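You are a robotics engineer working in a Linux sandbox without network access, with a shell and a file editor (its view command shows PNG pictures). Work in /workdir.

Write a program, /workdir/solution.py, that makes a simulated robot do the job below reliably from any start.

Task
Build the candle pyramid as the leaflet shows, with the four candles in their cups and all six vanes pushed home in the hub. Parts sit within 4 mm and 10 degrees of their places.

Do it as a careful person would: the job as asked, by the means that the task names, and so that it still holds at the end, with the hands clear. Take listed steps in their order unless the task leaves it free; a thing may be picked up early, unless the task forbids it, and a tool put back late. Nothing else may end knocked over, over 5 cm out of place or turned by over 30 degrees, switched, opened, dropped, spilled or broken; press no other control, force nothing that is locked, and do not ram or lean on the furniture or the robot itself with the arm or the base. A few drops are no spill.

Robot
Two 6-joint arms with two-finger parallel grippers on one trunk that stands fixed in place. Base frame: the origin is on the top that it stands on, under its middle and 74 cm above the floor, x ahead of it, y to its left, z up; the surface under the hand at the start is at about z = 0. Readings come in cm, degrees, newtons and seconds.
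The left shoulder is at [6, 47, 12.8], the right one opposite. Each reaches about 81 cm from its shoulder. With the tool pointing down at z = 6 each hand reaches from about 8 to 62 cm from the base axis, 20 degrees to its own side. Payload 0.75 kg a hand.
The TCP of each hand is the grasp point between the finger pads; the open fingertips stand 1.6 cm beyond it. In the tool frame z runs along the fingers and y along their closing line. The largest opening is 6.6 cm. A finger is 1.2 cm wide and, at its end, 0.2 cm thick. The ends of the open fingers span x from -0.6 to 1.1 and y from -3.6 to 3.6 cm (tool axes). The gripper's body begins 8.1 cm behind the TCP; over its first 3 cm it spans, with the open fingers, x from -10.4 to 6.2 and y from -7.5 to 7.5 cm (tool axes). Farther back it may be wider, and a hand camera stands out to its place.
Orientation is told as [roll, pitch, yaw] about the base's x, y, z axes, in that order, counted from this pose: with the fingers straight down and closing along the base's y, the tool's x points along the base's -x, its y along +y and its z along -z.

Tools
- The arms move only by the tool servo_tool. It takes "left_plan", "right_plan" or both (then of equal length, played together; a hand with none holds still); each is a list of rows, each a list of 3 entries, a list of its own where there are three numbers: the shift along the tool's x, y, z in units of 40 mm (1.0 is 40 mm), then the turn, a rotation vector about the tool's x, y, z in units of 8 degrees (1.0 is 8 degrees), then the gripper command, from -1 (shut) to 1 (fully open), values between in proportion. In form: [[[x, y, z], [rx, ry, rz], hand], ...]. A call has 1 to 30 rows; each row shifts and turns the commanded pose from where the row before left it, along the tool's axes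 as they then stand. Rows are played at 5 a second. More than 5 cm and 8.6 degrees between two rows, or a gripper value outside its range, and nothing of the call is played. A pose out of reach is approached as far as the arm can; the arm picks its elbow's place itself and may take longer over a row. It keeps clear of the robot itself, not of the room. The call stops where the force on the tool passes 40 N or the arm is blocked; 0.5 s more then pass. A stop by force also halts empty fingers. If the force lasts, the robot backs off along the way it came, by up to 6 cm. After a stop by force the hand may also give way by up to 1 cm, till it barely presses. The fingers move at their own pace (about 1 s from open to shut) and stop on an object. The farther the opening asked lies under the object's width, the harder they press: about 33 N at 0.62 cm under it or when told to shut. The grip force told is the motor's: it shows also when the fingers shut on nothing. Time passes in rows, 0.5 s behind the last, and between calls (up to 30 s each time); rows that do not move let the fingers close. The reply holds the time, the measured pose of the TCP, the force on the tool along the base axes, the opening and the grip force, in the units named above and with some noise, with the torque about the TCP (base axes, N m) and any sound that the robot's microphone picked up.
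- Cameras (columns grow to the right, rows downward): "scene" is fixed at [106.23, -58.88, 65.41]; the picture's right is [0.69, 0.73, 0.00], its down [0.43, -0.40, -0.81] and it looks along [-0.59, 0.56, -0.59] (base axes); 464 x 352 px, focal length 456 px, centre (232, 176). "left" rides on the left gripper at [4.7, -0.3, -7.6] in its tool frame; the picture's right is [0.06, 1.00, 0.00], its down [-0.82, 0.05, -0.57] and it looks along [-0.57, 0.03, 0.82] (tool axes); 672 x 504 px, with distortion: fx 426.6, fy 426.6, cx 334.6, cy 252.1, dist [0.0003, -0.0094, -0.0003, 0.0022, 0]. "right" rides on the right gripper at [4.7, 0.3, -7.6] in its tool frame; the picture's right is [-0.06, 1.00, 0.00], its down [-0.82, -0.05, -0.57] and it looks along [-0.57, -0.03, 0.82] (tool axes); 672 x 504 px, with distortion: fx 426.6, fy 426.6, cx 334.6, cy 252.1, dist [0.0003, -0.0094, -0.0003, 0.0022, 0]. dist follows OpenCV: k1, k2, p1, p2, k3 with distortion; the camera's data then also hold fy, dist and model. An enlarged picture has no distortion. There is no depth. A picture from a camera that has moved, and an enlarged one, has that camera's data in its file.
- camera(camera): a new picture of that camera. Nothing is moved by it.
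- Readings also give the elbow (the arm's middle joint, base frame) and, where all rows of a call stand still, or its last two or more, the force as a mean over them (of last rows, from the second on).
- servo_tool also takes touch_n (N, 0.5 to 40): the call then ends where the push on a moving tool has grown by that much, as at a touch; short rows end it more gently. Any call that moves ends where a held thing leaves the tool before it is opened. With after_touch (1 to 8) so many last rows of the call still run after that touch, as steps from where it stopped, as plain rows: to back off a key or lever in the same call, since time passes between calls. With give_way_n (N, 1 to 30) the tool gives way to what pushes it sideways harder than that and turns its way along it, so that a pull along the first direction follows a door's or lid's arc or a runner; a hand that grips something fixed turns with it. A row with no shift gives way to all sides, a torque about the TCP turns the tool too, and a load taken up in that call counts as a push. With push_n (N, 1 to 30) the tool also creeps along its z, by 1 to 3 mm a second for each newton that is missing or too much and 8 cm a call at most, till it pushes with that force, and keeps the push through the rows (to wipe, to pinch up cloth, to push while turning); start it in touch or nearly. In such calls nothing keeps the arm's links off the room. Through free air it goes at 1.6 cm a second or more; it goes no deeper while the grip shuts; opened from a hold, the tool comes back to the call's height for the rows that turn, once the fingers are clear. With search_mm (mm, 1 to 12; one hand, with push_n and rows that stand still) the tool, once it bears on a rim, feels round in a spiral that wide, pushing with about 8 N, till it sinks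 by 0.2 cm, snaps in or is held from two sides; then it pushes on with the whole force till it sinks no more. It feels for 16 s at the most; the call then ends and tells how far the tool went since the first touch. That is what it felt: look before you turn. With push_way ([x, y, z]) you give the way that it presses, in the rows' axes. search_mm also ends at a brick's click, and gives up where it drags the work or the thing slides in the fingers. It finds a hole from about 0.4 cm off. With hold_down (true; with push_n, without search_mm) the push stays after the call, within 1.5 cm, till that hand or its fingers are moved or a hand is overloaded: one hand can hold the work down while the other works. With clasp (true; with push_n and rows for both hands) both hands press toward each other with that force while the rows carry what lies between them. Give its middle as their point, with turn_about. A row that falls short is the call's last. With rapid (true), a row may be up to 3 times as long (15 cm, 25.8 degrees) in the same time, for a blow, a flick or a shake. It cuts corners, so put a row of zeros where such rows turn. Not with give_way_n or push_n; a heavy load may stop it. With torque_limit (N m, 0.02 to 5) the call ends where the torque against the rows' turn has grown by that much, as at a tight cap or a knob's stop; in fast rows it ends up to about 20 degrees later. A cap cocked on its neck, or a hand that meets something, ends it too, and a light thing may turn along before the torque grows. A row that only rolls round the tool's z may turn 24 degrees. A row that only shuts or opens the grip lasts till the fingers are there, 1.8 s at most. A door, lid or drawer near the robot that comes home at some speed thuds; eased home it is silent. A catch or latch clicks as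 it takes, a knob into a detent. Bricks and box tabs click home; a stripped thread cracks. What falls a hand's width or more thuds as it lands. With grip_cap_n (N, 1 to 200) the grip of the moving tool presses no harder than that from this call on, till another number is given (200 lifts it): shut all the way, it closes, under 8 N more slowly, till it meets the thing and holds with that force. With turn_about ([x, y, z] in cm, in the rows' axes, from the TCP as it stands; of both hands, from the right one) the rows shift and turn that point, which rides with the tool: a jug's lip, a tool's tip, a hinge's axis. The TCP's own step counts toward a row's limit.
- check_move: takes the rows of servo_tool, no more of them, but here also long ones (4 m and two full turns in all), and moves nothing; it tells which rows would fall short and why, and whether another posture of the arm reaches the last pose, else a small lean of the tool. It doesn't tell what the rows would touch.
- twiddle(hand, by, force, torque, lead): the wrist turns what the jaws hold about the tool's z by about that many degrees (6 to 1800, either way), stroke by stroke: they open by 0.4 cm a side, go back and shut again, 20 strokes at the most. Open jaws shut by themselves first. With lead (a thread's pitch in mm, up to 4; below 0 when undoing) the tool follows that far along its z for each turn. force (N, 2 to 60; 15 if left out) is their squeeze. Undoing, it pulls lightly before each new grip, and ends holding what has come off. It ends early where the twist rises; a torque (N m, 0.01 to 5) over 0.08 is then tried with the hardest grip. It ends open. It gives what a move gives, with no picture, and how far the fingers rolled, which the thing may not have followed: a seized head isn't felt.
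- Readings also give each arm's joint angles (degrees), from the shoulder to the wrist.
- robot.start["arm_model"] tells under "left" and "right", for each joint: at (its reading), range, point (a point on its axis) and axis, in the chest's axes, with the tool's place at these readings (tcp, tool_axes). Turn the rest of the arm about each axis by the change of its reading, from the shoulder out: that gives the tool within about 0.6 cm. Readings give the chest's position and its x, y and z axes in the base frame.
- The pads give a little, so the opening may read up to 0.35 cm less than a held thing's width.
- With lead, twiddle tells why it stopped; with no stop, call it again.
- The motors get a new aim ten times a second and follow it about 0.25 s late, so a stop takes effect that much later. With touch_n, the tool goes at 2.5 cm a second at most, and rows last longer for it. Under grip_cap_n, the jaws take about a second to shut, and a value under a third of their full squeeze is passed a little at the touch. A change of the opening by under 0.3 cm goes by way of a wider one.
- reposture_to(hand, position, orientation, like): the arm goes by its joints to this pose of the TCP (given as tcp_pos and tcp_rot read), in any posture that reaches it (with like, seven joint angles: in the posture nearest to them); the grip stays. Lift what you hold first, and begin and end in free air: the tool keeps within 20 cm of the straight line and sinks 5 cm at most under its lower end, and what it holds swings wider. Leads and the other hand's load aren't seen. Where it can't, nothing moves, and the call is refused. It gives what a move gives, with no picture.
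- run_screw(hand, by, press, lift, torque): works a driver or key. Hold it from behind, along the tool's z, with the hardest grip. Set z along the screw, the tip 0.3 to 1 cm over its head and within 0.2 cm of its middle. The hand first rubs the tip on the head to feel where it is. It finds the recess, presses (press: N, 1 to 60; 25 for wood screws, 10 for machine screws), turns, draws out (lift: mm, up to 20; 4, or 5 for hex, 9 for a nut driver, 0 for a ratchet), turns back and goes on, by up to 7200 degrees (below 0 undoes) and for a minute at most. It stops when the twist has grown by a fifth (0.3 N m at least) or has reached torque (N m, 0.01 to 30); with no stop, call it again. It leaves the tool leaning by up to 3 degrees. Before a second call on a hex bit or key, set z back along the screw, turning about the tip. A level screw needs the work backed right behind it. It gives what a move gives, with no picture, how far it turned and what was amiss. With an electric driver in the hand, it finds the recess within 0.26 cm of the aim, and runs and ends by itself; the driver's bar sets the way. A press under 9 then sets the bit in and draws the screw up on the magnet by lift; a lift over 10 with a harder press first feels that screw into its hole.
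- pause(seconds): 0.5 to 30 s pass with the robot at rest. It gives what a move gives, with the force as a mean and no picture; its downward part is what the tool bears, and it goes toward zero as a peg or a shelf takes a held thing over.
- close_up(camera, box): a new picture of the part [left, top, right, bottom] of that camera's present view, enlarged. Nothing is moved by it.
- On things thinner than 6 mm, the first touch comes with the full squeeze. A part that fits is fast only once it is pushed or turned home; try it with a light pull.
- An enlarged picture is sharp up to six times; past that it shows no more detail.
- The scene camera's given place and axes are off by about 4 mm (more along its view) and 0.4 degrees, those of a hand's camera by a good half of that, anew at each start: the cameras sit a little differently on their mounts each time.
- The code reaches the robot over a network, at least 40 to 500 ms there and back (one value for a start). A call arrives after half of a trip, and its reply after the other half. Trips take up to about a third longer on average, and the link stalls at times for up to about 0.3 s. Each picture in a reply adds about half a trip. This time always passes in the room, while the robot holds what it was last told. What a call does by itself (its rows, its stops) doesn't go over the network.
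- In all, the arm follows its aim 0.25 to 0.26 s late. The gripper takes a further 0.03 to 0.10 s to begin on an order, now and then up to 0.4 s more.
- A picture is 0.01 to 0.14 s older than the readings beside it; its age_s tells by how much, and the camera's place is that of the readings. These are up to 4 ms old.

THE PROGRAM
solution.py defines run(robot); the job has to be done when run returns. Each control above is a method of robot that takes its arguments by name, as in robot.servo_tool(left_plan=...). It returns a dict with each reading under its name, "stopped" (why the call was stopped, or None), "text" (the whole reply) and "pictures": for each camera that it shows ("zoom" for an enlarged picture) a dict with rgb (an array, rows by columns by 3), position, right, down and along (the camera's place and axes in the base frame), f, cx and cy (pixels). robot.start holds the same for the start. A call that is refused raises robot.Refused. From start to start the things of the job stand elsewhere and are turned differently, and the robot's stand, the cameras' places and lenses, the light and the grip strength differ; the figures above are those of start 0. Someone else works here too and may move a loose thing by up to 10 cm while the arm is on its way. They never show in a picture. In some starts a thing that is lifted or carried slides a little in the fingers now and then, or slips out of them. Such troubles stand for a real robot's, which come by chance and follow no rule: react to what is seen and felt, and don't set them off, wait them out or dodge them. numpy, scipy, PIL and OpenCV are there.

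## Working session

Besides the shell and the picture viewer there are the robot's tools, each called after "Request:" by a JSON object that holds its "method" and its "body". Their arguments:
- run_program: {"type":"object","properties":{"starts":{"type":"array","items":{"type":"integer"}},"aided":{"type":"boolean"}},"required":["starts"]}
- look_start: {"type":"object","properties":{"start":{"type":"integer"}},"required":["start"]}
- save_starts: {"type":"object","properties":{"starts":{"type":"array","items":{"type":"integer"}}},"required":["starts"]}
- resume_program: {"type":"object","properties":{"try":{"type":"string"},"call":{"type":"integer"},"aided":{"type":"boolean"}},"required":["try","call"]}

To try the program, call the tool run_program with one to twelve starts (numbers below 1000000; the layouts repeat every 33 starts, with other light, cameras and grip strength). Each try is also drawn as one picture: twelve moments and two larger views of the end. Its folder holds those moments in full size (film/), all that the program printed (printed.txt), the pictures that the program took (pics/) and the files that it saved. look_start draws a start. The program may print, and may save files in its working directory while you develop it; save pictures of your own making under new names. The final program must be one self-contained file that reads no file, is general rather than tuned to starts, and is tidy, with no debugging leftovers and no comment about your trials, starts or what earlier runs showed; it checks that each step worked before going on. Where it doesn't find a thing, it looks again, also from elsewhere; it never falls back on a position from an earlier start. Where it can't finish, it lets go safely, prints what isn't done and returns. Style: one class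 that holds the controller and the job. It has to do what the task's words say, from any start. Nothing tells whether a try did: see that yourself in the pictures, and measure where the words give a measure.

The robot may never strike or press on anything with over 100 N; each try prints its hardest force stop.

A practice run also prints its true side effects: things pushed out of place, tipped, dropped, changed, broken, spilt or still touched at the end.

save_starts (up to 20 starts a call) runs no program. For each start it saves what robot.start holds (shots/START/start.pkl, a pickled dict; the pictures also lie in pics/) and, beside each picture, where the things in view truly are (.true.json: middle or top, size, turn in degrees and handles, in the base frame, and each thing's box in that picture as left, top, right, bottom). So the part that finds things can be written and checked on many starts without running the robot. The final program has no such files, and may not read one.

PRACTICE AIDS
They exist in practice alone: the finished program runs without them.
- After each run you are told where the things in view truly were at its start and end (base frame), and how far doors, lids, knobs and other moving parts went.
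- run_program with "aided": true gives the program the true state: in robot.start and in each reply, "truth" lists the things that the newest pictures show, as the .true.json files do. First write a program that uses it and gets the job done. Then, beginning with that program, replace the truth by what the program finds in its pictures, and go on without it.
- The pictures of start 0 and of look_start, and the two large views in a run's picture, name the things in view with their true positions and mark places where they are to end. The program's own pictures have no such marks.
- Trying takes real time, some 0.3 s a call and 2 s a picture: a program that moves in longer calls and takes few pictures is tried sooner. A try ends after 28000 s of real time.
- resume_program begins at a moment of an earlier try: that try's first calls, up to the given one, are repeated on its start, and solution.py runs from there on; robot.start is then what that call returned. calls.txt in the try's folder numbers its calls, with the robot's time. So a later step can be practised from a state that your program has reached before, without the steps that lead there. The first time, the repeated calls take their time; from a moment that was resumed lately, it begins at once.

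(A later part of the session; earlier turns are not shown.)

```bash
cd /workdir; cat src/i_hand.py src/h_find.py
```

```text
    # ------------------------------------------------------------ handling a part

    def grasp(self, plan, force):
        """Shuts the fingers on a part as planned. False if it has been moved, so that a new plan is needed."""
        arm, body = plan.arm, plan.start.body
        grips, planned = body.kind.grips, self.place(body)
        tool = plan.start.places[plan.first] @ grips.poses[plan.grip]
        arm.opening = arm.release = grips.gaps[plan.grip]
        self.reach(arm, [planned @ tool @ shift(z=-back) for back in (BACK_OFF, 0)])
        self.loosen(body, self.slack(body) / 3)
        seen = [self.look(camera, [body])[0] for camera in (arm.camera, self.scene)]
        if seen.count(True) <= seen.count(False) and not self.check(body):
            self.lose(body)
            raise Trouble(f'the {body.name} is not where it was')
        hand = self.place(body) @ tool
        moved = offset(planned @ tool, hand)
        LOG('moved', moved[:3], np.degrees(moved[3:]))
        if norm(moved[:3]) > 1 or norm(moved[3:]) > .17:
            return False
        if seen.count(True) <= seen.count(False):
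            self.reach(arm, [hand @ shift(z=-back) for back in (BACK_OFF, 0)])
            self.look(arm.camera, [body])
            hand = self.place(body) @ tool
        back, tips = -.7 * hand[:3, 2], [(.4, 0, 1.7)]
        self.home_in(arm, hand @ shift(z=-3), back, tips, np.eye(3), .3, tries=2)
        self.home_in(arm, hand, back, tips, np.eye(3), .2, tries=4)
        self.set_fingers(arm, 0, force)
        LOG('gripped', body.name, arm.gap, grips.widths[plan.grip], self.reply[arm.name + '_finger_force'])
        if not -.4 < arm.gap - grips.widths[plan.grip] < .3:
            self.open_hand(arm)
            raise Trouble(f'the fingers did not get a good hold of the {body.name}')
        return True

    def take(self, plan):
        """Picks a part up as planned. False if it has been moved."""
        arm, body = plan.arm, plan.start.body
        if not self.grasp(plan, GRIP_FORCE.get(body.name, 200)):
            return False
        grips = body.kind.grips
        held, axes = grips.held[plan.grip], twists(grips.held[plan.grip])
        expected = self.place(body) @ plan.start.places[plan.first] @ grips.poses[plan.grip] @ inverse(held)
        local = inverse(self.place(arm.hand)) @ expected
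        self.put(body, arm.hand, shift(y=-(local @ held)[1, 3]) @ local, axes @ spread((.15, .03, .15), (2, 4, 2)) @ axes.T)
        arm.held, arm.source, arm.tries, body.stuck_in = body, expected, 0, None
        gripping = self.place(arm.hand)
        self.slide(arm, shift(*plan.start.ways[plan.first]) @ gripping)
        if not any(self.look(camera, [body])[0] for camera in (arm.camera, self.scene)):
            self.slide(arm, gripping, learning=0)
            self.let_go(arm, self.board)
            raise Trouble(f'the {body.name} does not lie in the fingers as it should')
        return True

    def open_hand(self, arm):
        """Opens the fingers and draws them back; the hand leans a little where the arm is too short for that."""
        self.set_fingers(arm, arm.release)
        ends = self.place(arm.hand) @ shift(z=-BACK_OFF) @ [spin(EY, lean) for lean in (0, 4, -4, 8, -8)]
        self.slide(arm, ends[np.argmax(self.postures(arm, ends)[:, 2] > JOINT_LOW[2] - 4)])

    def let_go(self, arm, parent):
        """Leaves the held part to a parent, and draws the hand back."""
        body, arm.held = arm.held, None
        self.attach(body, parent)
        self.loosen(body, spread(.12, 2.5))
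        self.open_hand(arm)

    def best_place(self, arm, station):
        """Which of a station's poses suits the part as it lies in the hand; None if none does."""
        held = inverse(arm.held.local)[None]
        grips = Record(held=held, gaps=[arm.release], widths=[arm.gap], least=0)
        k, cost = self.easiest(arm, station, grips, held, 0, 30)
        return k if cost < 30 else None

    def put_down(self, arm, stations=()):
        """Puts the held part down at the first of these stations that suits, or else at any free place."""
        body = arm.held
        source = self.station(body, None, arm.source[None], (0, 0, 3))
        choices = ((station, self.best_place(arm, station)) for station in chain(stations, self.rests(body), [source]))
        T = next((station.poses[k] for station, k in choices if k is not None), arm.source)
        self.reach(arm, [shift(z=height) @ T @ inverse(body.local) for height in (3, 0)])
        self.loosen(body, self.slack(body) / 3)
        self.loosen(self.board, spread((0, 0, .03), 0))
        for camera in (arm.camera, self.scene):
            self.look(camera, [body])
        self.home_in(arm, shift(z=.6) @ T @ inverse(body.local), EZ / 2, [(0, 0, 0)], np.eye(3), .3, tries=2)
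        self.slide(arm, shift(z=-.25) @ T @ inverse(body.local), .3, learning=0)
        self.let_go(arm, self.board)
        body.finder = None
        for camera in (arm.camera, self.scene):
            self.look(camera, [body])

    def home(self, seat):
        """Where a seat's part belongs, going by the parts that carry it."""
        T = self.place(seat.parent) @ seat.local
        bearers = seat.stages[0][1]
        if seat.kind not in (YOKE, SHAFT, HUB) or not all(body.seat for body in bearers):
            return T
        if seat.kind is YOKE:
            ends = [(0, 0, TENON), (0, 0, POST_LENGTH - TENON)]
            a, b = (max(carry(self.place(post), ends), key=lambda end: end[2]) for post in bearers)
            return pose(tilt(T[:3, 0], (a - b) * np.sign((a - b) @ T[:3, 0])) @ T[:3, :3], (a + b) / 2)
        bearing = carry(self.place(self.foot), (0, 0, 1.6))
        return pose(tilt(T[:3, 2], self.middle(bearers[0]) - bearing), bearing) @ shift(*-bearing) @ T

    def way_out(self, seat):
        return self.home(seat)[:3, :3] @ seat.way

    def hand_at(self, arm, seat, height):
        """The hand's pose that has the held part this far short of its seat."""
        return self.home(seat) @ shift(*seat.way * height) @ inverse(arm.held.local)

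    def shortfall(self, body, seat):
        """How far a part is short of its seat, and how far off the way to it."""
        misses = carry(inverse(self.home(seat)) @ self.place(body), seat.tips) - seat.tips
        heights = misses @ seat.way
        return heights.max(), norm(misses - np.outer(heights, seat.way), axis=1).max()

    def watch(self, arm, seat, stage, within, first=False):
        """Looks at a held part and what it is to enter, from more and more sides, till it is known to about within
        how they stand to each other. The other hand's camera helps; at first it has to come and look."""
        body, helper, (height, bearers) = arm.held, self.other(arm), stage
        spots, way = carry(self.home(seat), seat.tips + height * seat.way), self.way_out(seat)
        shown = [body] + [bearer for bearer in bearers if bearer.kind is YOKE]
        points = np.concatenate([carry(self.place(member), member.model.corners) for member in shown] + [spots + 2.5, spots - 2.5])
        bodies, tried = [*bearers, body], [] if first else [helper.q]

        def look(*cameras):
            for camera in cameras:
                self.look(camera, bodies, points)
            rates = [self.spot_rates(body, bearer, self.middle(bearer) if bearer.kind is YOKE else
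                                     min(spots, key=lambda spot: norm(spot - self.middle(bearer)))) for bearer in bearers]
            return max((rate @ self.doubt @ rate.T for rate in rates), key=np.trace)

        for member in bodies:
            self.stir(member, .1 if member is self.foot else .25)
        doubt = look(arm.camera, self.scene, *[helper.camera] * (not first))
        for count in range(4):
            LOG('  doubt', np.sqrt(np.diag(doubt)))
            along = way @ doubt @ way
            if tried and max(np.trace(doubt) - along, 2 * along) < (within * (1 + count / 3)) ** 2:
                return
            if self.observe(helper, tried, spots, bodies, doubt, way):
                before, doubt = doubt, look(helper.camera)
                if np.trace(doubt) > 1.5 * np.trace(before):
                    doubt = look(arm.camera, self.scene)
        LOG('  doubt!', np.sqrt(np.diag(doubt)))
        if np.trace(doubt) > .4 ** 2:
            raise Trouble(f'the {body.name} cannot be seen well enough at its seat')

    def enter(self, arm, seat, stage):
        """Aims the held part at an opening and tries it lightly, again and again till it is seen to have gone in."""
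        body, height = arm.held, stage[0]
        for count in range(8):
            way, tips = self.way_out(seat), carry(body.local, seat.tips)
            self.slide(arm, self.hand_at(arm, seat, height + .9))
            if count % 2 == 0 and (count or stage is not seat.stages[0]) or (count and seat.kind is VANE):
                self.watch(arm, seat, stage, .05 if count else .065)
            self.home_in(arm, self.hand_at(arm, seat, height + .35), way / 2, tips, np.eye(3) - np.outer(way, way), .13, 4)
            self.slide(arm, self.hand_at(arm, seat, height - .6), .3, learning=0)
            LOG('peck', body.name, height, np.array(self.shortfall(body, seat)), self.reply[arm.name + '_contact_force'])
            if self.shortfall(body, seat)[0] < height - .25:
                self.watch(arm, seat, stage, .16)
                LOG('seen', np.array(self.shortfall(body, seat)))
                short, aside = self.shortfall(body, seat)
                if short < height - .25 and aside < .35:
                    return
        raise Trouble(f'the {body.name} does not go in')

    def insert(self, arm, seat):
        """Brings the held part into a seat, pushes it home, and lets go once it is seen to be there."""
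        body, clear = arm.held, seat.stages[0][0] + 1.5
        self.reach(arm, [self.hand_at(arm, seat, clear), self.hand_at(arm, seat, 0)])
        self.watch(arm, seat, seat.stages[0], .06, first=True)
        outside = self.place(arm.hand)
        try:
            for stage in seat.stages:
                self.enter(arm, seat, stage)
            for count in range(4):
                if count:
                    self.slide(arm, self.hand_at(arm, seat, self.shortfall(body, seat)[0] + .3), .3, learning=0)
                self.slide(arm, self.hand_at(arm, seat, -.3), .3, learning=0)
                self.watch(arm, seat, seat.stages[-1], .16)
                LOG('in', np.array(self.shortfall(body, seat)), self.reply[arm.name + '_contact_force'])
                if self.shortfall(body, seat)[0] < .22:
                    break
            else:
                raise Trouble(f'the {body.name} does not go home')
        except Trouble:
            self.slide(arm, outside) if arm.held else self.open_hand(arm)
            raise
        seat.part, body.seat = body, seat
        self.let_go(arm, seat.parent)

    def turn_rotor(self, angle):
        """Turns the hub by one of its vanes, whose blade lies loosely between the open fingers."""
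        centre, gap, lead = self.middle(self.hub), 4.4, 7 * np.sign(angle)
        turns = np.r_[np.linspace(0, angle + lead, int(abs(angle) / 4) + 4), angle + lead / 2, angle]
        around, choices = self.obstacles([*self.arms, self.hub, *self.rotor()]), []
        for vane, arm, pitch, share in product(self.rotor(), self.arms, (35, 50, 65, 80), (1, .5)):
            tip = carry(self.place(vane), (5.9 - 1 / np.tan(np.radians(pitch)), 0, 0)) - 1.3 * EZ - centre
            poses = [pose(aim(heading(-tip) + angle / 2 + share * (a - angle / 2), pitch), centre + turn(EZ, a) @ tip)
                     @ shift(-.37, 0, -1.72) for a in turns]
            poses = [poses[0] @ shift(z=-BACK_OFF), *poses, poses[-1] @ shift(z=-BACK_OFF)]
            postures = self.postures(arm, np.array(poses))
            if np.abs(np.diff(postures, axis=0)).max() < 20:
                choices.append((strain(postures).max() + travel(postures[0] - arm.q) / 60 - share, arm, poses, postures))
        for cost, arm, poses, postures in sorted(choices, key=lambda choice: choice[0]):
            rooms = chain((self.clearance(arm, q, gap, self.obstacles(self.arms)) for q in postures[1:2]),
                          (self.clearance(arm, q, gap, around) - 1 for q in postures[::2]))
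            if cost < 12 and all(room > .15 for room in rooms):
                LOG('turn', angle, arm.name, cost)
                arm.opening = gap
                self.reach(arm, poses[::2])
                self.home_in(arm, poses[0] @ shift(z=1), -poses[0][:3, 2], [(0, 0, 1.7)], np.eye(3), .35, tries=2)
                self.slide(arm, poses[1])
                self.hub.local = self.hub.local @ spin(EZ, angle)
                self.trace(arm, poses[2:-1])
                self.slide(arm, poses[-1])
                return self.find_rotor(self.scene)
        raise Trouble('no hand gets at a vane to turn the hub')

    def lean(self):
        """How far the hub stands beside the foot's axis."""
        return norm(self.relative(self.hub, self.foot)[:2, 3])

    def straighten(self):
        """Draws the loose frame upright by the hub, which stays down on the shaft."""
        hub = self.hub
        self.straightened += 1
        self.find_rotor(self.scene)
        station = self.station(hub, hub, HUB.alike, (0, 0, 0))
        plan = self.plan_carry(station, station, 25.)
        if plan and self.grasp(plan, 8):
            leaning = self.place(hub)
            hub.local = shift(z=HUB_HEIGHT) @ spin(EZ, heading(hub.local[:3, 0]))
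            self.slide(plan.arm, self.place(hub) @ inverse(leaning) @ self.place(plan.arm.hand), .3)
            self.open_hand(plan.arm)
            for body in self.parts:
                self.loosen(body, self.slack(body) * (4 if body.kind in (POST, YOKE, SHAFT) else .5))
            self.review(self.seated())

    # ------------------------------------------------------------ making sure of things

    def middle(self, body):
        return carry(self.place(body), body.model.middle)

    def rotor(self):
        return [body for body in self.of_kind(VANE) if body.seat]

    def unseat(self, body):
        if body.seat:
            body.seat.part = None
        body.stuck_in, body.seat = body.seat, None
        self.attach(body, self.board)

    def lose(self, body):
        """Gives up a part's place; the camera that put it there is not believed about that place again."""
        LOG('LOST', body.name, self.middle(body))
        for vane in self.rotor() if body is self.hub else ():
            self.lose(vane)
        self.unseat(body)
        self.refuted.append((body.kind, body.finder, carry(body.local, body.model.middle)))
        body.known, body.stuck_in = False, None

    def check(self, body, views=1):
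        """Looks at a part from one side after another, till it is seen more often than missed. False if it is not there."""
        seen, tried = self.look(self.scene, [body]), []
        for arm in sorted(self.arms, key=lambda arm: norm(self.middle(body) - arm.shoulder)) * 2:
            unsure = -3 < seen.count(True) - seen.count(False) < views
            if unsure and not arm.held and self.observe(arm, tried, self.middle(body)[None], [body]):
                seen += self.look(arm.camera, [body])
        return seen.count(True) >= seen.count(False)

    def find_rotor(self, camera):
        """Follows the hub round; as its sockets look alike, the vanes tell which of them is which."""
        hub = self.hub
        self.loosen(hub, self.slack(hub) + spread(0, (0, 0, 10)))
        view = self.picture(camera, self.middle(hub) + [(x, y, z) for x, y, z in product((-10, 10), (-10, 10), (-3, 3))])
        if self.track(view, camera, hub):
            def score(T):
                hub.local = T
                fits = [self.try_fit(view, camera, vane, slack=self.slack(vane) / 2) for vane in self.rotor()]
                return sum(max(fit.score - .6, 0) for fit in fits if fit)

            turns = hub.local @ spins(60)
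            scores = [score(turns[0]) + .1]
            if scores[0] < .2 * len(self.rotor()) + .05:
                scores += [score(T) for T in turns[1:]]
            hub.local = turns[np.argmax(scores)]
            LOG('rotor', np.array(scores), heading(self.place(hub)[:3, 0]))
            for vane in self.rotor():
                self.track(view, camera, vane)

    def search_all(self, view, camera, region):
        """Looks for all missing parts: where the board holds them ready, in the next seats, and lying about."""
        for sort in KINDS:
            seats = [seat for seat in self.open_seats() if seat.kind is sort]
            for T in STORES.get(sort.name, []) + [inverse(self.place(self.board)) @ self.home(seat) for seat in seats]:
                for body in self.missing(sort)[:1]:
                    self.adopt(view, camera, sort, [self.try_place(view, camera, body, T, False)], .72)
        for thorough in (False, True):
            for sort in KINDS:
                self.search(view, camera, sort, region, thorough)

    def find_missing(self, scene=True):
        """Searches with the scene camera, and then with the hands' cameras from one place after another."""
        foot, tried = self.foot.local, []
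        if scene and not all(body.known for body in self.parts):
            for arm in self.arms:
                self.park(arm)
            self.search_all(self.panorama(), self.scene, WORK_PLACE)
        for (x, y), arm in product(((0, 6), (0, 28), (12, 12), (-14, 14), (8, 38)), self.arms):
            spot = np.array([(x, y * arm.side, 2.)])
            wanted = not all(body.known for body in self.parts)
            if wanted and not arm.held and self.observe(arm, tried, carry(self.place(self.board), spot), []):
                view = self.picture(arm.camera)
                for body in self.parts:
                    if body.known and norm(self.relative(body, self.board)[:3, 3] - spot) < 22:
                        self.track(view, arm.camera, body)
                self.search_all(view, arm.camera, spot + list(product((-17, 17), (-17, 17), (-2, 6))))
        if self.seats and foot[:3, 0] @ self.foot.local[:3, 0] < 0:
            self.foot.local = self.foot.local @ spin(EZ, 180)

    def census(self):
        """Checks on every part, and finds those that are no longer where they were."""
        for arm in self.arms:
            self.park(arm)
        if self.hub.seat:
            self.find_rotor(self.scene)
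        view, doubtful = self.panorama(), []
        for body in self.parts:
            if body.known and body.parent.name != 'hand':
                self.stir(body, .15)
                doubtful += [body] * (self.track(view, self.scene, body) is False)
        for body in doubtful:
            if body.known and not self.check(body):
                self.lose(body)
                if body is self.foot:
                    self.find_missing()
        self.find_missing()

    def misfit(self, body, seat):
        """How far a part is from sitting well in a seat; up to 1 is well."""
        poses = inverse(self.home(seat)) @ self.place(body) @ body.kind.alike
        return min(max(norm(carry(T, seat.tips) - seat.tips, axis=1).max() / .36, angle_between(T[:3, 2], EZ) / 9)
                   for T in poses)

    def review(self, bodies):
        """Checks that seated parts sit well. One that does not is to be seated anew, unless it carries others."""
        for body in bodies:
            self.loosen(body, self.slack(body) / 4)
        looks = [self.look(camera, bodies) for camera in (self.scene, self.left.camera, self.right.camera)]
        for body, seen in zip(bodies, zip(*looks)):
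            if not body.seat or (True in seen and self.misfit(body, body.seat) < 1):
                continue
            LOG('review', body.name, seen, self.misfit(body, body.seat))
            if body.kind in (HUB, VANE):
                self.find_rotor(self.scene)
            self.loosen(body, self.slack(body))
            if not self.check(body, views=3):
                self.lose(body)
                raise Trouble(f'the {body.name} has left its seat')
            carries = (body.kind is SHAFT and self.hub.seat) or any(
                seat.part and body in bearers for seat in self.seats for _, bearers in seat.stages)
            if self.misfit(body, body.seat) > 1 and not carries:
                self.unseat(body)
                raise Trouble(f'the {body.name} does not sit well')
```

```bash
cd /workdir; cat src/e_look.py src/g_move.py
```

```text
    # ------------------------------------------------------------ looking

    def picture(self, camera, points=None):
        """A new view, enlarged round some points where that shows them better."""
        lens, zoom = camera.lens, 1
        if points is not None:
            points = carry(inverse(self.place(camera)), points)
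            pixels = project(lens, points)
            low, high = np.clip((pixels.min(0), pixels.max(0)), 0, lens.size)
            zoom = min(6., (lens.size / (high - low + 1)).min(), FINEST * np.median(points[:, 2]) / lens.f)
        if zoom > 1.3:
            half = lens.size / zoom / 2
            middle = np.clip((low + high) / 2, half, lens.size - half)
            reply = self.robot.close_up(camera=camera.name, box=np.r_[middle - half, middle + half].tolist())
        else:
            reply = self.robot.camera(camera=camera.name)
        view = make_view(reply['pictures']['zoom' if zoom > 1.3 else camera.name])
        self.find_cast(view, camera)
        return view

    def find_cast(self, view, camera):
        """Tells a picture's colour cast from the board."""
        eye = inverse(self.place(camera))
        grid = np.stack(np.meshgrid(np.arange(-15, 16, 1.5), np.arange(-39, 40, 1.5), BOARD_TOP + .05), -1).reshape(-1, 3)
        points = carry(eye @ self.place(self.board), grid)
        points = points[inside(view, project(view, points)) & (points[:, 2] > 3)]
        points = points[::len(points) // 200 + 1]
        if len(points) > 30:
            points = points[~hidden(points, gather_slices([(model, eye @ T) for model, T in self.solids()]))]
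        if len(points) > 30:
            columns, rows = project(view, points).astype(int).T
            camera.lens.cast = np.median(tints(cv2.blur(view.rgb, (3, 3))[rows, columns]), 1) - BOARD_TINTS
        view.cast = camera.lens.cast

    def panorama(self):
        """The scene camera's view, put together from enlarged pictures where it shows the work place."""
        wide, zoom = self.picture(self.scene), 3
        view = enlarged(wide, zoom)
        grid = np.stack(np.meshgrid(np.arange(-24, 23, 2), np.arange(-46, 47, 2), (0, 6)), -1).reshape(-1, 3)
        pixels = project(wide, carry(self.relative(self.board, self.scene), grid))
        tile = wide.size / (zoom + 1)
        for corner in tile * [(i, j) for i in range(zoom + 1) for j in range(zoom + 1)]:
            if ((pixels > corner) & (pixels < corner + tile)).all(1).sum() > 8:
                reply = self.robot.close_up(camera='scene', box=np.r_[corner, corner + tile].tolist())
                paste(view, make_view(reply['pictures']['zoom']))
        return view

    def hiders(self, camera, model, without):
        """A function that gives the slices that may hide a model, for each pose of it in the camera's axes."""
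        eye = inverse(self.place(camera))
        others = [(other, eye @ T) for other, T in self.solids(without)]
        spheres = np.array([carry(T, other.middle) for other, T in others]), np.array([m.radius for m, _ in others])

        def slices(T):
            middle = carry(T, model.middle)
            along = np.clip(spheres[0] @ unit(middle), 0, norm(middle))
            near = norm(spheres[0] - along[:, None] * unit(middle), axis=1) < spheres[1] + model.radius
            return gather_slices([(model, T)] + [solid for solid, close in zip(others, near) if close])
        return slices

    def try_fit(self, view, camera, body, group=None, slack=0.):
        """Fits a body to a view, within what the filter and some slack leave open; take_fit accepts the result.

        With a group of bodies, these are fitted in its stead, as one thing that goes with it."""
        model = joined([(member.model, self.relative(member, body)) for member in group]) if group else body.model
        rates, T = self.relative_rates(body, camera), self.relative(body, camera)
        slices = self.hiders(camera, model, (group or [body]) + [arm for arm in self.arms if body is arm.hand])
        edges = edge_points(view, model, T, slices(T), 80)
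        if edges is None:
            return None
        doubt = self.doubt.copy()
        doubt[body.columns, body.columns] += slack
        root = np.linalg.cholesky(rates @ doubt @ rates.T + fit_noise(view, edges.local, T) * (60 if group else 1))
        result = fit(view, model, T, root, slices, self.random)
        if result:
            result.body, result.slack, result.gain = body, slack, np.linalg.solve(root, rates @ doubt).T
        return result

    def take_fit(self, result):
        self.loosen(result.body, result.slack)
        self.correct(result.gain, result.z, result.certainty)

    def slack(self, body):
        """How a part may have moved unnoticed: in the fingers, in its seat, or on what it lies on."""
        if body.parent.name == 'hand':
            frame, doubt = inverse(body.local) @ shift(.3, 0, 1), spread((.3, .06, .3), (2, 6, 2))
        elif body.seat:
            frame, doubt = inverse(self.place(body)) @ self.home(body.seat), spread((.2, .2, .12), (2.5, 2.5, 8))
        else:
            frame = inverse(self.place(body)) @ shift(*carry(self.place(body), body.model.middle))
            doubt = spread((.4, .4, .08), (1.5, 1.5, 4))
        return twists(frame) @ doubt @ twists(frame).T

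    def stir(self, body, share):
        """Allows for a share of a part's slack since it was last seen. One that stands in a seat stays down in it."""
        self.loosen(body, share * self.slack(body))
        if body.seat and body.kind is not VANE:
            miss = carry(self.home(body.seat), body.model.middle) - self.middle(body)
            self.assume(self.spot_rates(body, self.foot, self.middle(body))[2], miss[2], .08)

    def track(self, view, camera, body):
        """Follows a body in a view, with more and more slack if it fits badly where it should be.

        True: seen; False: not there; None: this view cannot tell."""
        best = self.try_fit(view, camera, body)
        if best is None or best.length < 2.5 or (best.share < .3 and best.sway > 8):
            return None
        for scale in (.15, 1, 6) if body.kind and best.share > .25 and best.length > 5 else ():
            if best.score < .82 or norm(best.z) > 4:
                result = self.try_fit(view, camera, body, slack=scale * self.slack(body))
                gained = result and result.score - best.score + .03 * max(norm(best.z) - 3, 0)
                if result and result.length > .75 * best.length and result.score > .7 and gained > .07:
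                    best = result
        if best.score < .64:
            return False if best.share > .3 else None
        self.take_fit(best)
        return True

    def look(self, camera, bodies, points=None):
        """Takes a picture of some bodies, or of these points of them, and follows them in it."""
        if points is None:
            points = np.concatenate([carry(self.place(body), body.model.corners) for body in bodies])
        view = self.picture(camera, np.concatenate([points + way for way in (*np.eye(3), *-np.eye(3))]))
        return [self.track(view, camera, body) for body in bodies]

    def overlaps(self, body, T):
        """Whether a part with this pose in the board's axes would be where a known one is."""
        dots = carry(self.place(self.board) @ T, body.model.dots[::4])
        return any((distances(boxes([(other.model, self.place(other))]), dots) < .7).mean() > .4
                   for other in self.parts if other.known and other is not body)

    def unexplained(self, view, camera, sort, region):
        """Lines of sight (board's axes) to patches in a kind's colour that no known thing accounts for."""
        board = self.relative(self.board, camera)
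        corners = carry(board, region)
        distance = np.median(np.maximum(corners[:, 2], 10))
        part = window(view, project(view, corners), 0, min(1, 7 * distance / view.f))
        if part is None:
            return []
        spots = colour_spots(part, sort.material, sort.mark_size * part.f / distance)
        eye, rays = inverse(board)[:3, 3], sight_lines(part, spots) @ board[:3, :3]
        spots = eye + rays * ((BOARD_TOP + 1.5 - eye[2]) / np.minimum(rays[:, 2], -.05))[:, None]
        wanted = ((spots[:, :2] > region.min(0)[:2]) & (spots[:, :2] < region.max(0)[:2])).all(1)
        known = [(body.model, self.relative(body, camera)) for body in self.parts + [self.stand] if body.known]
        wanted[wanted] = ~hidden(carry(board, spots + 2.5 * rays)[wanted], gather_slices(known))
        return unit(distinct(spots[wanted], 1, sort.mark_size, 24) - eye) if wanted.any() else []

    def guesses(self, view, camera, sort, ray, tumbled):
        """The best rough poses (board's axes) of a part whose mark is on a line of sight, with their scores."""
        board = self.relative(self.board, camera)
        eye = inverse(board)[:3, 3]
        spot = carry(board, eye + ray * (BOARD_TOP + 1.5 - eye[2]) / ray[2])
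        scale = min(1., 11 * spot[2] / view.f)
        part = window(view, project(view, spot[None]), (2 * sort.model.radius + 2) * view.f / spot[2], scale)
        if part is None:
            return []

        def rate(rotations):
            poses = [board @ T for R in rotations for T in resting_poses(sort, eye, ray, R)]
            rated = [rough_score(part, sort.model, T) for T in poses]
            return sorted([(score, inverse(board) @ T) for score, T in rated], key=lambda pair: -pair[0])

        if not tumbled:
            step = np.clip(110 / sort.model.radius, 12, 20)
            return rate([turn(EZ, a) @ R for R in sort.rests for a in np.arange(0, sort.period, step)])[:4]
        rotations = [turn(EZ, a) @ turn(EY, np.degrees(np.arccos(b))) @ turn(EZ, c)
                     for a, b, c in self.random.uniform((0, -1, 0), (360, 1, 360), (2000, 3))]
        rated = rate([R for R in rotations if can_lie(sort.model, R)][:500])
        for count, angle in ((16, 13), (8, 7)):
            rated = rate([turn(self.random.normal(size=3), angle * (k > 0)) @ T[:3, :3]
                          for _, T in rated[:count] for k in range(16)])
        return rated[:4]

    def try_place(self, view, camera, body, T, free, wide=False):
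        """Fits a part from a rough pose in the board's axes, flat on what it lies on or free to tilt."""
        doubt = spread((.7, .7, .5), (13, 13, 10)) if free else spread((.6, .6, .03), (.3, .3, 7))
        if wide:
            along = T[:2, :3] @ np.cov(body.model.corners.T) @ T[:2, :3].T
            doubt[:2, :2] += .12 * along
        axes = twists(inverse(T) @ shift(*carry(T, body.model.middle)))
        self.put(body, self.board, T, axes @ doubt @ axes.T)
        result = self.try_fit(view, camera, body)
        body.known = False
        if result and result.share > .25 and can_lie(body.model, self.relative(camera, self.board) @ result.pose):
            eye = self.relative(camera, self.board)
            result.place, result.free = eye @ result.pose, free or abs(T[2, :3]).max() < .99
            if not free:
                ray = result.place[:3, 3] - eye[:3, 3]
                yaw = np.degrees(rotation_vector(result.place @ inverse(T))[2])
                result.place = pose(turn(EZ, yaw) @ T[:3, :3], eye[:3, 3] + ray * (T[2, 3] - eye[2, 3]) / ray[2])
            return result

    def polish(self, view, camera, body, T, free):
        """Fits a part again and again from a rough pose, in the end free to tilt if that fits clearly better."""
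        best = self.try_place(view, camera, body, T, free, wide=True)
        for free in (free, True, True, True):
            if not best or best.score < .42:
                break
            T = best.place.copy()
            if free:
                T[:3, 3] = grounded(body.model, T, self.relative(camera, self.board)[:3, 3])
            result = self.try_place(view, camera, body, T, free)
            if result and result.score > best.score + (.05 if free and not best.free else -.01):
                best = result
            elif free:
                break
        return best

    def adopt(self, view, camera, sort, results, least):
        """Takes the best fits that do not overlap for missing parts of a kind."""
        for result in sorted(filter(None, results), key=lambda result: -result.score):
            body = next(iter(self.missing(sort)), None)
            refuted = any(was is sort and by is camera and norm(carry(result.place, sort.model.middle) - place) < 2
                          for was, by, place in self.refuted)
            if body and result.score > least and not refuted and not self.overlaps(body, result.place):
                result = self.try_place(view, camera, body, result.place, result.free)
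                if result and result.score > least - .06:
                    body.known, body.finder = True, camera
                    self.take_fit(result)
                    LOG(body.name, 'adopt', result.free, round(result.score, 2)) if result.free or result.score < .84 else 0

    def missing(self, sort):
        return [body for body in self.of_kind(sort) if not body.known]

    def search(self, view, camera, sort, region, thorough=True):
        """Looks for the missing parts of a kind in a region that is given in the board's axes."""
        results = []
        for tumbled, least in ((False, .8), (True, .68))[:1 + thorough]:
            missing = self.missing(sort)
            if missing:
                rays = self.unexplained(view, camera, sort, region)[:6 if tumbled else None]
                guesses = [guess for ray in rays for guess in self.guesses(view, camera, sort, ray, tumbled)]
                guesses = sorted(guesses, key=lambda guess: -guess[0])[:3 * len(missing) + 6]
                results += [self.polish(view, camera, missing[0], T, tumbled) for _, T in guesses]
                self.adopt(view, camera, sort, results, least)

    def survey(self):
        """Finds the board, the leaflet's stand and the parts in the scene camera's pictures."""
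        view = self.panorama()
        small = window(view, np.array([(0, 0), view.size]), 0, .5)
        stores = joined([(sort.model, T) for sort in KINDS for T in STORES.get(sort.name, [])])
        for body, model in ((self.board, stores), (self.board, self.board.model), (self.stand, self.stand.model)):
            kept, body.model = body.model, model
            result = self.try_fit(view if model is stores else small, self.scene, body)
            body.model = kept
            if result:
                self.take_fit(result)
                self.loosen(body, spread((.3, .3, 0), (0, 0, .3)))
        self.find_cast(view, self.scene)
        for sort in KINDS:
            results = [self.try_place(view, self.scene, self.missing(sort)[0], T, False) for T in STORES.get(sort.name, [])]
            self.adopt(view, self.scene, sort, results, .58)
        for thorough in (False, True):
            for sort in KINDS:
                self.search(view, self.scene, sort, WORK_PLACE, thorough)

    # ------------------------------------------------------------ moving

    def rows(self, arm, aims):
        """The servo's rows that take an arm's command through these postures."""
        rows = []
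        for q in aims:
            whole = offset(*tool_pose(arm.shoulder, np.array([arm.aim, q])))
            count = int(max(norm(whole[:3]) / 4.2, np.degrees(norm(whole[3:])) / 7.5)) + 1
            poses = tool_pose(arm.shoulder, np.linspace(arm.aim, q, count + 1))
            for step in map(offset, poses, poses[1:]):
                rows.append([(step[:3] / 4).tolist(), (np.degrees(step[3:]) / 8).tolist(), 2 * arm.opening / WIDEST - 1])
            arm.aim = q
        return rows

    def play(self, arm, aims, **options):
        """Commands an arm through some postures, and notices if it is stopped or loses what it holds."""
        if arm.adrift:
            self.anchor(arm)
        rows = self.rows(arm, aims)
        for first in range(0, len(rows), 30):
            arm.adrift = True
            stopped = self.read(self.robot.servo_tool(**{arm.name + '_plan': rows[first:first + 30]}, **options))['stopped']
            arm.adrift = bool(stopped)
            self.feel_loads()
            if stopped:
                raise Trouble(f'a move was stopped: {stopped}')

    def feel_loads(self):
        for arm in self.arms:
            if arm.held and arm.gap < .35:
                body, arm.held, arm.opening, arm.adrift = arm.held, None, arm.release, True
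                self.lose(body)
                for _ in range(2):
                    self.read(self.robot.servo_tool(**{arm.name + '_plan': [[[0] * 3, [0] * 3, 2 * arm.opening / WIDEST - 1]]}))
                raise Trouble(f'the {body.name} slipped out of the fingers')

    def neutral(self, arm):
        """The command under which an arm stays where it is without pushing."""
        return arm.q - lag(arm.q, 0) - arm.bias

    def anchor(self, arm):
        """Sends an arm to where it is, so that its command is known exactly again."""
        arm.aim, arm.adrift = self.neutral(arm), False
        T = tool_pose(arm.shoulder, arm.aim)
        self.read(self.robot.reposture_to(hand=arm.name, position=T[:3, 3].tolist(), orientation=told_turn(T),
                                          like=self.reply[arm.name + '_joint angles']))

    def follow(self, arm, postures, learning=.15):
        """Takes the joints through some postures; each is commanded ahead by its sag and its friction. A share of
        what is missed at the end goes into later commands."""
        aims, reached, way = [], arm.q, np.zeros(6)
        for q in postures:
            moves = np.abs(q - reached) > .06
            way, reached = np.where(moves, np.sign(q - reached), way), np.where(moves, q, reached)
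            aims.append(q - lag(q, way) - arm.bias)
        self.play(arm, aims)
        arm.bias += learning * np.clip(arm.q - reached, -1, 1)

    def go(self, arm, goal, insist=True):
        """Takes an arm to a posture by a clear way; if need be, the other arm is parked first."""
        path = self.route(arm, goal) if np.isfinite(goal).all() else None
        if path is None and insist and not self.other(arm).held:
            self.park(self.other(arm), insist=False)
            return self.go(arm, goal, insist=False)
        if path is None:
            raise Trouble(f'the {arm.name} arm finds no clear way')
        postures = []
        for a, b in zip([arm.q] + path, path):
            steps = np.linspace(0, 1, int(travel(b - a) / 2.7) + 4)[1:, None]
            postures += list(a + (b - a) * (steps - .12 * np.sin(2 * np.pi * steps)))
        self.follow(arm, postures)

    def trace(self, arm, poses, learning=.15):
        """Takes the hand through some poses that lie near each other."""
        postures = self.postures(arm, np.array(poses))
        if not ((np.abs(np.diff(postures, axis=0, prepend=[arm.q])) < 25).all()
                and (postures > JOINT_LOW - 9).all() and (postures < JOINT_HIGH + 4).all()):
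            raise Trouble(f'the {arm.name} arm cannot go straight there')
        self.follow(arm, postures, learning)

    def slide(self, arm, T, step=.8, learning=.15):
        """Takes the hand to a pose on a straight line."""
        start = self.place(arm.hand)
        whole = offset(start, T)
        parts = np.linspace(0, 1, int(max(norm(whole[:3]), 12 * norm(whole[3:])) / step) + 2)[1:]
        self.trace(arm, [start @ nudge(whole * part) for part in parts], learning)

    def home_in(self, arm, T, back, points, across, within, tries=3):
        """Takes the hand to a pose, again and again from a little way back, till some of its points are no
        farther off than within; across weighs the directions."""
        for count in range(tries):
            if count:
                self.slide(arm, shift(*back) @ T, learning=0)
            self.slide(arm, T, .4, learning=.5 / (1 + count / 2))
            misses = (carry(self.place(arm.hand), points) - carry(T, points)) @ across
            LOG('  home_in', misses[0])
            if norm(misses, axis=1).max() < within:
                break

    def set_fingers(self, arm, opening, force=200):
        if arm.adrift:
            self.anchor(arm)
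        arm.opening = opening
        self.play(arm, [arm.aim], grip_cap_n=force)

    def park(self, arm, insist=True):
        goal = self.postures(arm, pose(aim(-20 * arm.side, 80), (28, 36 * arm.side, 30)))
        if travel(goal - arm.q) > 4:
            self.go(arm, goal, insist)

    def reach(self, arm, poses):
        """Takes the hand to the first of some poses that it is going to work at, with the other arm out of the way."""
        other, postures = self.other(arm), self.postures(arm, np.array(poses))
        bounds = boxes(self.arm_solids(other))
        if np.isfinite(postures).all() and min(self.spaces(arm, q, WIDEST, bounds).min() for q in postures) < 3:
            self.park(other)
        self.go(arm, postures[0])

    def viewpoints(self, arm, spots, subjects, doubt=np.eye(3), way=EZ):
        """Postures in which an arm's camera shows some spots, the best first: those with a free view that leaves
        the least of a doubt about their place across a way."""
        middle, eye = spots.mean(0), arm.camera.local[:3, 3]
        spots = np.concatenate([spots + 1.2 * side for side in (*np.eye(3), *-np.eye(3))])
        hands = np.array([pose(aim(azimuth, slope + 17), middle - aim(azimuth, slope)[:, 2] * distance) @ shift(*-eye)
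                          for azimuth in range(-135, 136, 15) for slope in (10, 22, 35, 50) for distance in (27, 34, 42)])
        postures = self.postures(arm, hands)
        solids, bounds = self.solids([arm, *subjects]), self.obstacles([arm])
        across, rated = np.eye(3) - np.outer(way, way), []
        for q, hand, cost in zip(postures, hands, strain(postures)):
            if cost < 3 and hand[2, 3] > 12:
                place = carry(hand, eye)
                ray = unit(middle - place)
                shown = 1 - hidden(spots - place, gather_slices([(model, shift(*-place) @ T) for model, T in solids])).mean()
                left = np.linalg.inv(np.linalg.inv(doubt) + shown ** 2 * (np.eye(3) - .99 * np.outer(ray, ray)) / .025 ** 2)
                rated.append((np.sqrt(np.trace(across @ left)) * 50 + 3 * (1 - shown) + cost / 3 + travel(q - arm.q) / 80, q))
        for _, q in sorted(rated, key=lambda pair: pair[0]):
            if self.spaces(arm, q, WIDEST, bounds).min() >= 3:
                yield q

    def observe(self, arm, tried, *wanted):
        """Takes an arm to the best of its viewpoints that it has not tried yet. False if there is none."""
        fresh = (q for q in self.viewpoints(arm, *wanted) if all(travel(q - old) > 10 for old in tried))
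        for q in islice(fresh, 4):
            tried.append(q)
            if travel(q - arm.q) < 4:
                return True
            if self.route(arm, q):
                self.go(arm, q, insist=False)
                return True
        return False
```

```bash
cd /workdir; sed -n 1,75p src/d_state.py; grep -n "^def " src/a_geom.py src/a_kin.py src/b_view.py src/c_fit.py; grep -h "VARIANT =" -A3 exp/run3?*.py | cut -c1-400; cat exp/seq.py
```

```text
# ---------------------------------------------------------------- the controller and the job

PLAY = spread(.04, .15)  # what the model of an arm leaves unexplained
BACK_OFF = 4.5  # from how far the open hand comes straight at a part
DETOUR = 4.  # the cost of putting a part down and taking it again
LIFTS = np.array([(0, -7, 3, 0, 4, 0), (0, -16, 6, 0, 10, 0), (0, -30, 12, 0, 15, 0), (0, -35, 35, 0, 0, 0)])


class Trouble(Exception):
    """A step did not work."""


class PyramidBuilder:
    """Keeps track of every body with a Kalman filter, plans and makes the moves, and does the job's steps.

    The bodies form a tree. Each has a pose in its parent's axes and six errors in the filter: shift and turn in
    its own axes, or, for an arm, the offsets of its joint readings."""

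    def __init__(self, robot):
        self.robot, self.random = robot, np.random.default_rng(0)
        self.bodies, self.doubt = [], np.zeros((0, 0))
        self.scene = self.add_camera('scene', None, np.eye(4), spread((.3, .3, .6), .4))
        self.left, self.right = self.arms = [self.add_arm(name, side) for name, side in (('left', 1), ('right', -1))]
        self.board = self.add_body('board', None, shift(54), spread((3, 5, .03), (.03, .03, 1.5)), board_model())
        self.stand = self.add_body('stand', None, shift(30.5), spread((2, 4, .1), (.2, 1, 4)), stand_model())
        self.parts = []
        for sort in KINDS:
            for _ in range(sort.count):
                self.parts.append(self.add_body(sort.name, self.board, np.eye(4), PLAY, sort.model, sort))
        self.foot, self.hub = (self.of_kind(sort)[0] for sort in (FOOT, HUB))
        self.seats, self.refuted, self.prepared, self.wished = [], [], [], None
        self.straightened, self.last_trouble = 0, None
        self.read(robot.start)

    # ------------------------------------------------------------ where everything is

    def add_body(self, name, parent, local, doubt, model=None, sort=None):
        size = len(self.doubt)
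        body = Record(name=name, parent=parent, local=local, model=model, kind=sort, known=sort is None, arm=None,
                      seat=None, stuck_in=None, finder=None, failures=0, relays=0, columns=slice(size, size + 6))
        self.bodies.append(body)
        self.doubt = np.pad(self.doubt, (0, 6))
        self.doubt[size:, size:] = doubt
        return body

    def add_camera(self, name, parent, carrier, doubt):
        picture = self.robot.start['pictures'][name]
        camera = self.add_body(name, parent, inverse(carrier) @ picture_pose(picture), doubt)
        camera.lens = make_view(picture)
        return camera

    def add_arm(self, name, side):
        start = self.robot.start
        arm = Record(name=name, side=side, offsets=np.zeros(6), q=read_joints(start, name), opening=6.6,
                     held=None, release=WIDEST, bias=np.zeros(6), adrift=True,
                     shoulder=np.add(start['chest position'], start['arm_model'][name]['point'][1]))
        arm.base = self.add_body('base', None, np.eye(4), spread(.3, .4))
        arm.flange = self.add_body('flange', arm.base, np.eye(4), np.diag(np.radians([1.5, 1, 1, 3, 3, 4]) ** 2))
        arm.flange.arm = arm
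        arm.hand = self.add_body('hand', arm.flange, np.eye(4), PLAY)
        arm.camera = self.add_camera(name, arm.hand, read_pose(start, name), spread((.15, .15, .5), .25))
        return arm

    def of_kind(self, sort):
        return [body for body in self.parts if body.kind is sort]

    def place(self, body):
        """A body's pose in the base frame."""
        return np.eye(4) if body is None else self.place(body.parent) @ body.local

    def relative(self, body, other):
        """A body's pose in another's axes."""
        return inverse(self.place(other)) @ self.place(body)
src/a_geom.py:25:def turn(axis, degrees):
src/a_geom.py:29:def pose(rotation=None, place=(0, 0, 0)):
src/a_geom.py:37:def shift(x=0., y=0., z=0.):
src/a_geom.py:41:def spin(axis, degrees):
src/a_geom.py:45:def inverse(T):
src/a_geom.py:49:def carry(T, points):
src/a_geom.py:53:def rotation_vector(R):
src/a_geom.py:58:def nudge(twist):
src/a_geom.py:63:def offset(A, B):
src/a_geom.py:69:def unit(v):
src/a_geom.py:73:def cross(a, b):
src/a_geom.py:77:def twists(T):
src/a_geom.py:86:def spread(shifts, turns):
src/a_geom.py:91:def angle_between(a, b):
src/a_geom.py:95:def tilt(a, b):
src/a_geom.py:100:def heading(v):
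src/a_geom.py:104:def wrap(degrees, period=360.):
src/a_geom.py:108:def aim(azimuth, pitch, roll=0.):
src/a_geom.py:119:def loft(rings, material, at=None, creases=True, caps=(True, True), turned=False):
src/a_geom.py:158:def lathe(profile, material, at=None, sides=24, **options):
src/a_geom.py:165:def rectangle(x0, x1, y0, y1, z):
src/a_geom.py:169:def block(xs, ys, zs, material, at=None, bevel=0.):
src/a_geom.py:180:def bore(profile, at=None, sides=24):
src/a_geom.py:189:def shape(solids, dots=260):
src/a_geom.py:210:def joined(placed):
src/a_geom.py:226:def boxes(placed):
src/a_geom.py:235:def box_distances(frames, sizes, points):
src/a_geom.py:243:def distances(bounds, points, far=5.):
src/a_kin.py:15:def joint_frames(shoulder, q):
src/a_kin.py:30:def tool_pose(shoulder, q):
src/a_kin.py:34:def joint_twists(frames):
src/a_kin.py:40:def joint_angles(shoulder, T):
src/a_kin.py:56:def strain(q):
src/a_kin.py:63:def lag(q, way):
src/a_kin.py:69:def travel(change):
src/a_kin.py:74:def read_pose(reply, hand):
src/a_kin.py:79:def told_turn(T):
src/a_kin.py:85:def read_joints(reply, hand):
src/b_view.py:5:def project(view, points):
src/b_view.py:17:def picture_pose(picture):
src/b_view.py:22:def make_view(picture, cast=(0., 0.)):
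src/b_view.py:28:def sight_lines(view, pixels):
src/b_view.py:32:def inside(view, pixels, margin=0.):
src/b_view.py:36:def gather_slices(placed, everything=False):
src/b_view.py:46:def hidden(points, slices):
src/b_view.py:62:def edge_points(view, model, T, slices, most=220, spacing=3.):
src/b_view.py:98:def pixel_rates(view, points):
src/b_view.py:106:def edge_profiles(view, pixels, normals, reach):
src/b_view.py:117:def edge_peaks(offsets, contrast):
src/b_view.py:125:def tone_of(rgb):
src/b_view.py:131:def tints(rgb):
src/b_view.py:154:def material_chances(view, materials=slice(None)):
src/b_view.py:163:def window(view, pixels, margin, scale=1.):
src/b_view.py:176:def enlarged(view, zoom):
src/b_view.py:182:def paste(view, tile):
src/c_fit.py:9:def clue_maps(view, level):
src/c_fit.py:28:def look_up(view, level, pixels, channels):
src/c_fit.py:37:def skin_dots(view, model, T, slices, most=90):
src/c_fit.py:48:def clue_score(view, level, edge_pixels, normals, dot_pixels, materials):
src/c_fit.py:60:def clues(view, model, T, slices, edge_count, dot_count):
src/c_fit.py:66:def sweep(view, model, T, root, slices, random):
src/c_fit.py:110:def distinct(guesses, sway, apart, most):
src/c_fit.py:118:def edge_matches(view, model, T, slices, reach):
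src/c_fit.py:130:def pick_edges(edges, expected, slack):
src/c_fit.py:137:def refine(view, model, T, root, start, slices):
src/c_fit.py:163:def fit(view, model, T, root, slices, random):
src/c_fit.py:184:def fit_noise(view, points, T):
src/c_fit.py:198:def colour_spots(view, material, size):
src/c_fit.py:207:def rough_score(view, model, T):
# offline sequence test of the planner with ideal execution
from reach import *
import lib
OUT=[]
lib.LOG=lambda *a:None
class Ideal(PyramidBuilder):
    def park(s,arm,insist=True): s.set_joints(arm,s.postures(arm,pose(aim(-20*arm.side,80),(28,36*arm.side,30))))
    def go(s,arm,goal,insist=True):
        t=time.time();p=s.route(arm,goal)
        if not p: OUT.append('NOROUTE')
        elif time.time()-t>4: OUT.append(f'(route{time.time()-t:.0f}s)')
        s.set_joints(arm,goal)
    def trace(s,arm,poses,learning=0):
        q=s.postures(arm,poses[-1])
        if not np.isfinite(q).all(): OUT.append('NOSLIDE');return
        s.set_joints(arm,q)
    def set_fingers(s,arm,opening,force=0): arm.opening=opening;arm.gap=opening or s.width-.1
    def look(s,c,bodies,points=None): return [True]*len(bodies)
    def watch(s,*a,**k): pass
    def review(s,*a): pass
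    def census(s): OUT.append('TROUBLE:'+str(s.last_trouble))
    def find_rotor(s,c): pass
    def enter(s,arm,seat,stage): s.slide(arm,s.hand_at(arm,seat,stage[0]))
    def let_go(s,arm,parent):
        b=arm.held;super().let_go(arm,parent)
        if b.seat: b.local=b.seat.local
        else: b.local=shift(z=.25)@b.local
    def take(s,p):
        b=p.start.body;s.width=b.kind.grips.widths[p.grip];p.arm.gap=b.kind.grips.gaps[p.grip]
        x=f'{b.name[:2]}{p.arm.name[0].upper()}{p.cost:.0f}'+('' if p.goal.seats else '>')
        if p.goal.seats and b.kind in (POST,TURNTABLE) and p.goal.costs[p.last]>.1: x+='*'
        if b.kind is YOKE: x+=f'k{np.degrees(norm(rotation_vector(inverse(YOKE.grips.poses[p.grip])@YOKE.grips.held[p.grip]))):.0f}'
        OUT.append(x);return super().take(p)
    def turn_rotor(s,a): OUT.append(f'{a:+.0f}');super().turn_rotor(a)
for i in map(int,sys.argv[1:]):
    b=setup(i);b.__class__=Ideal;t0=time.time();OUT.clear()
    V=[p for p in b.of_kind(VANE) if p.known]
    for p in b.missing(VANE):
        xs=np.array([v.local[:2,3] for v in b.of_kind(VANE) if v.known]);far=[v for v in V if v.local[0,3]>xs[:,0].min()+5] 
        c=[shift(y=d)@v.local for v in far for d in (6.2,-6.2)]+[shift(14,6.2)@v.local for v in V]
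        b.put(p,b.board,next(T for T in c if not b.overlaps(p,T)),PLAY)
    b.robot.Refused=Trouble
    for a in b.arms: b.park(a)
    b.plan_seats();b.build()
    print(i,' '.join(OUT),f'{time.time()-t0:.0f}s','' if not b.open_seats() else 'UNDONE',flush=True)
```

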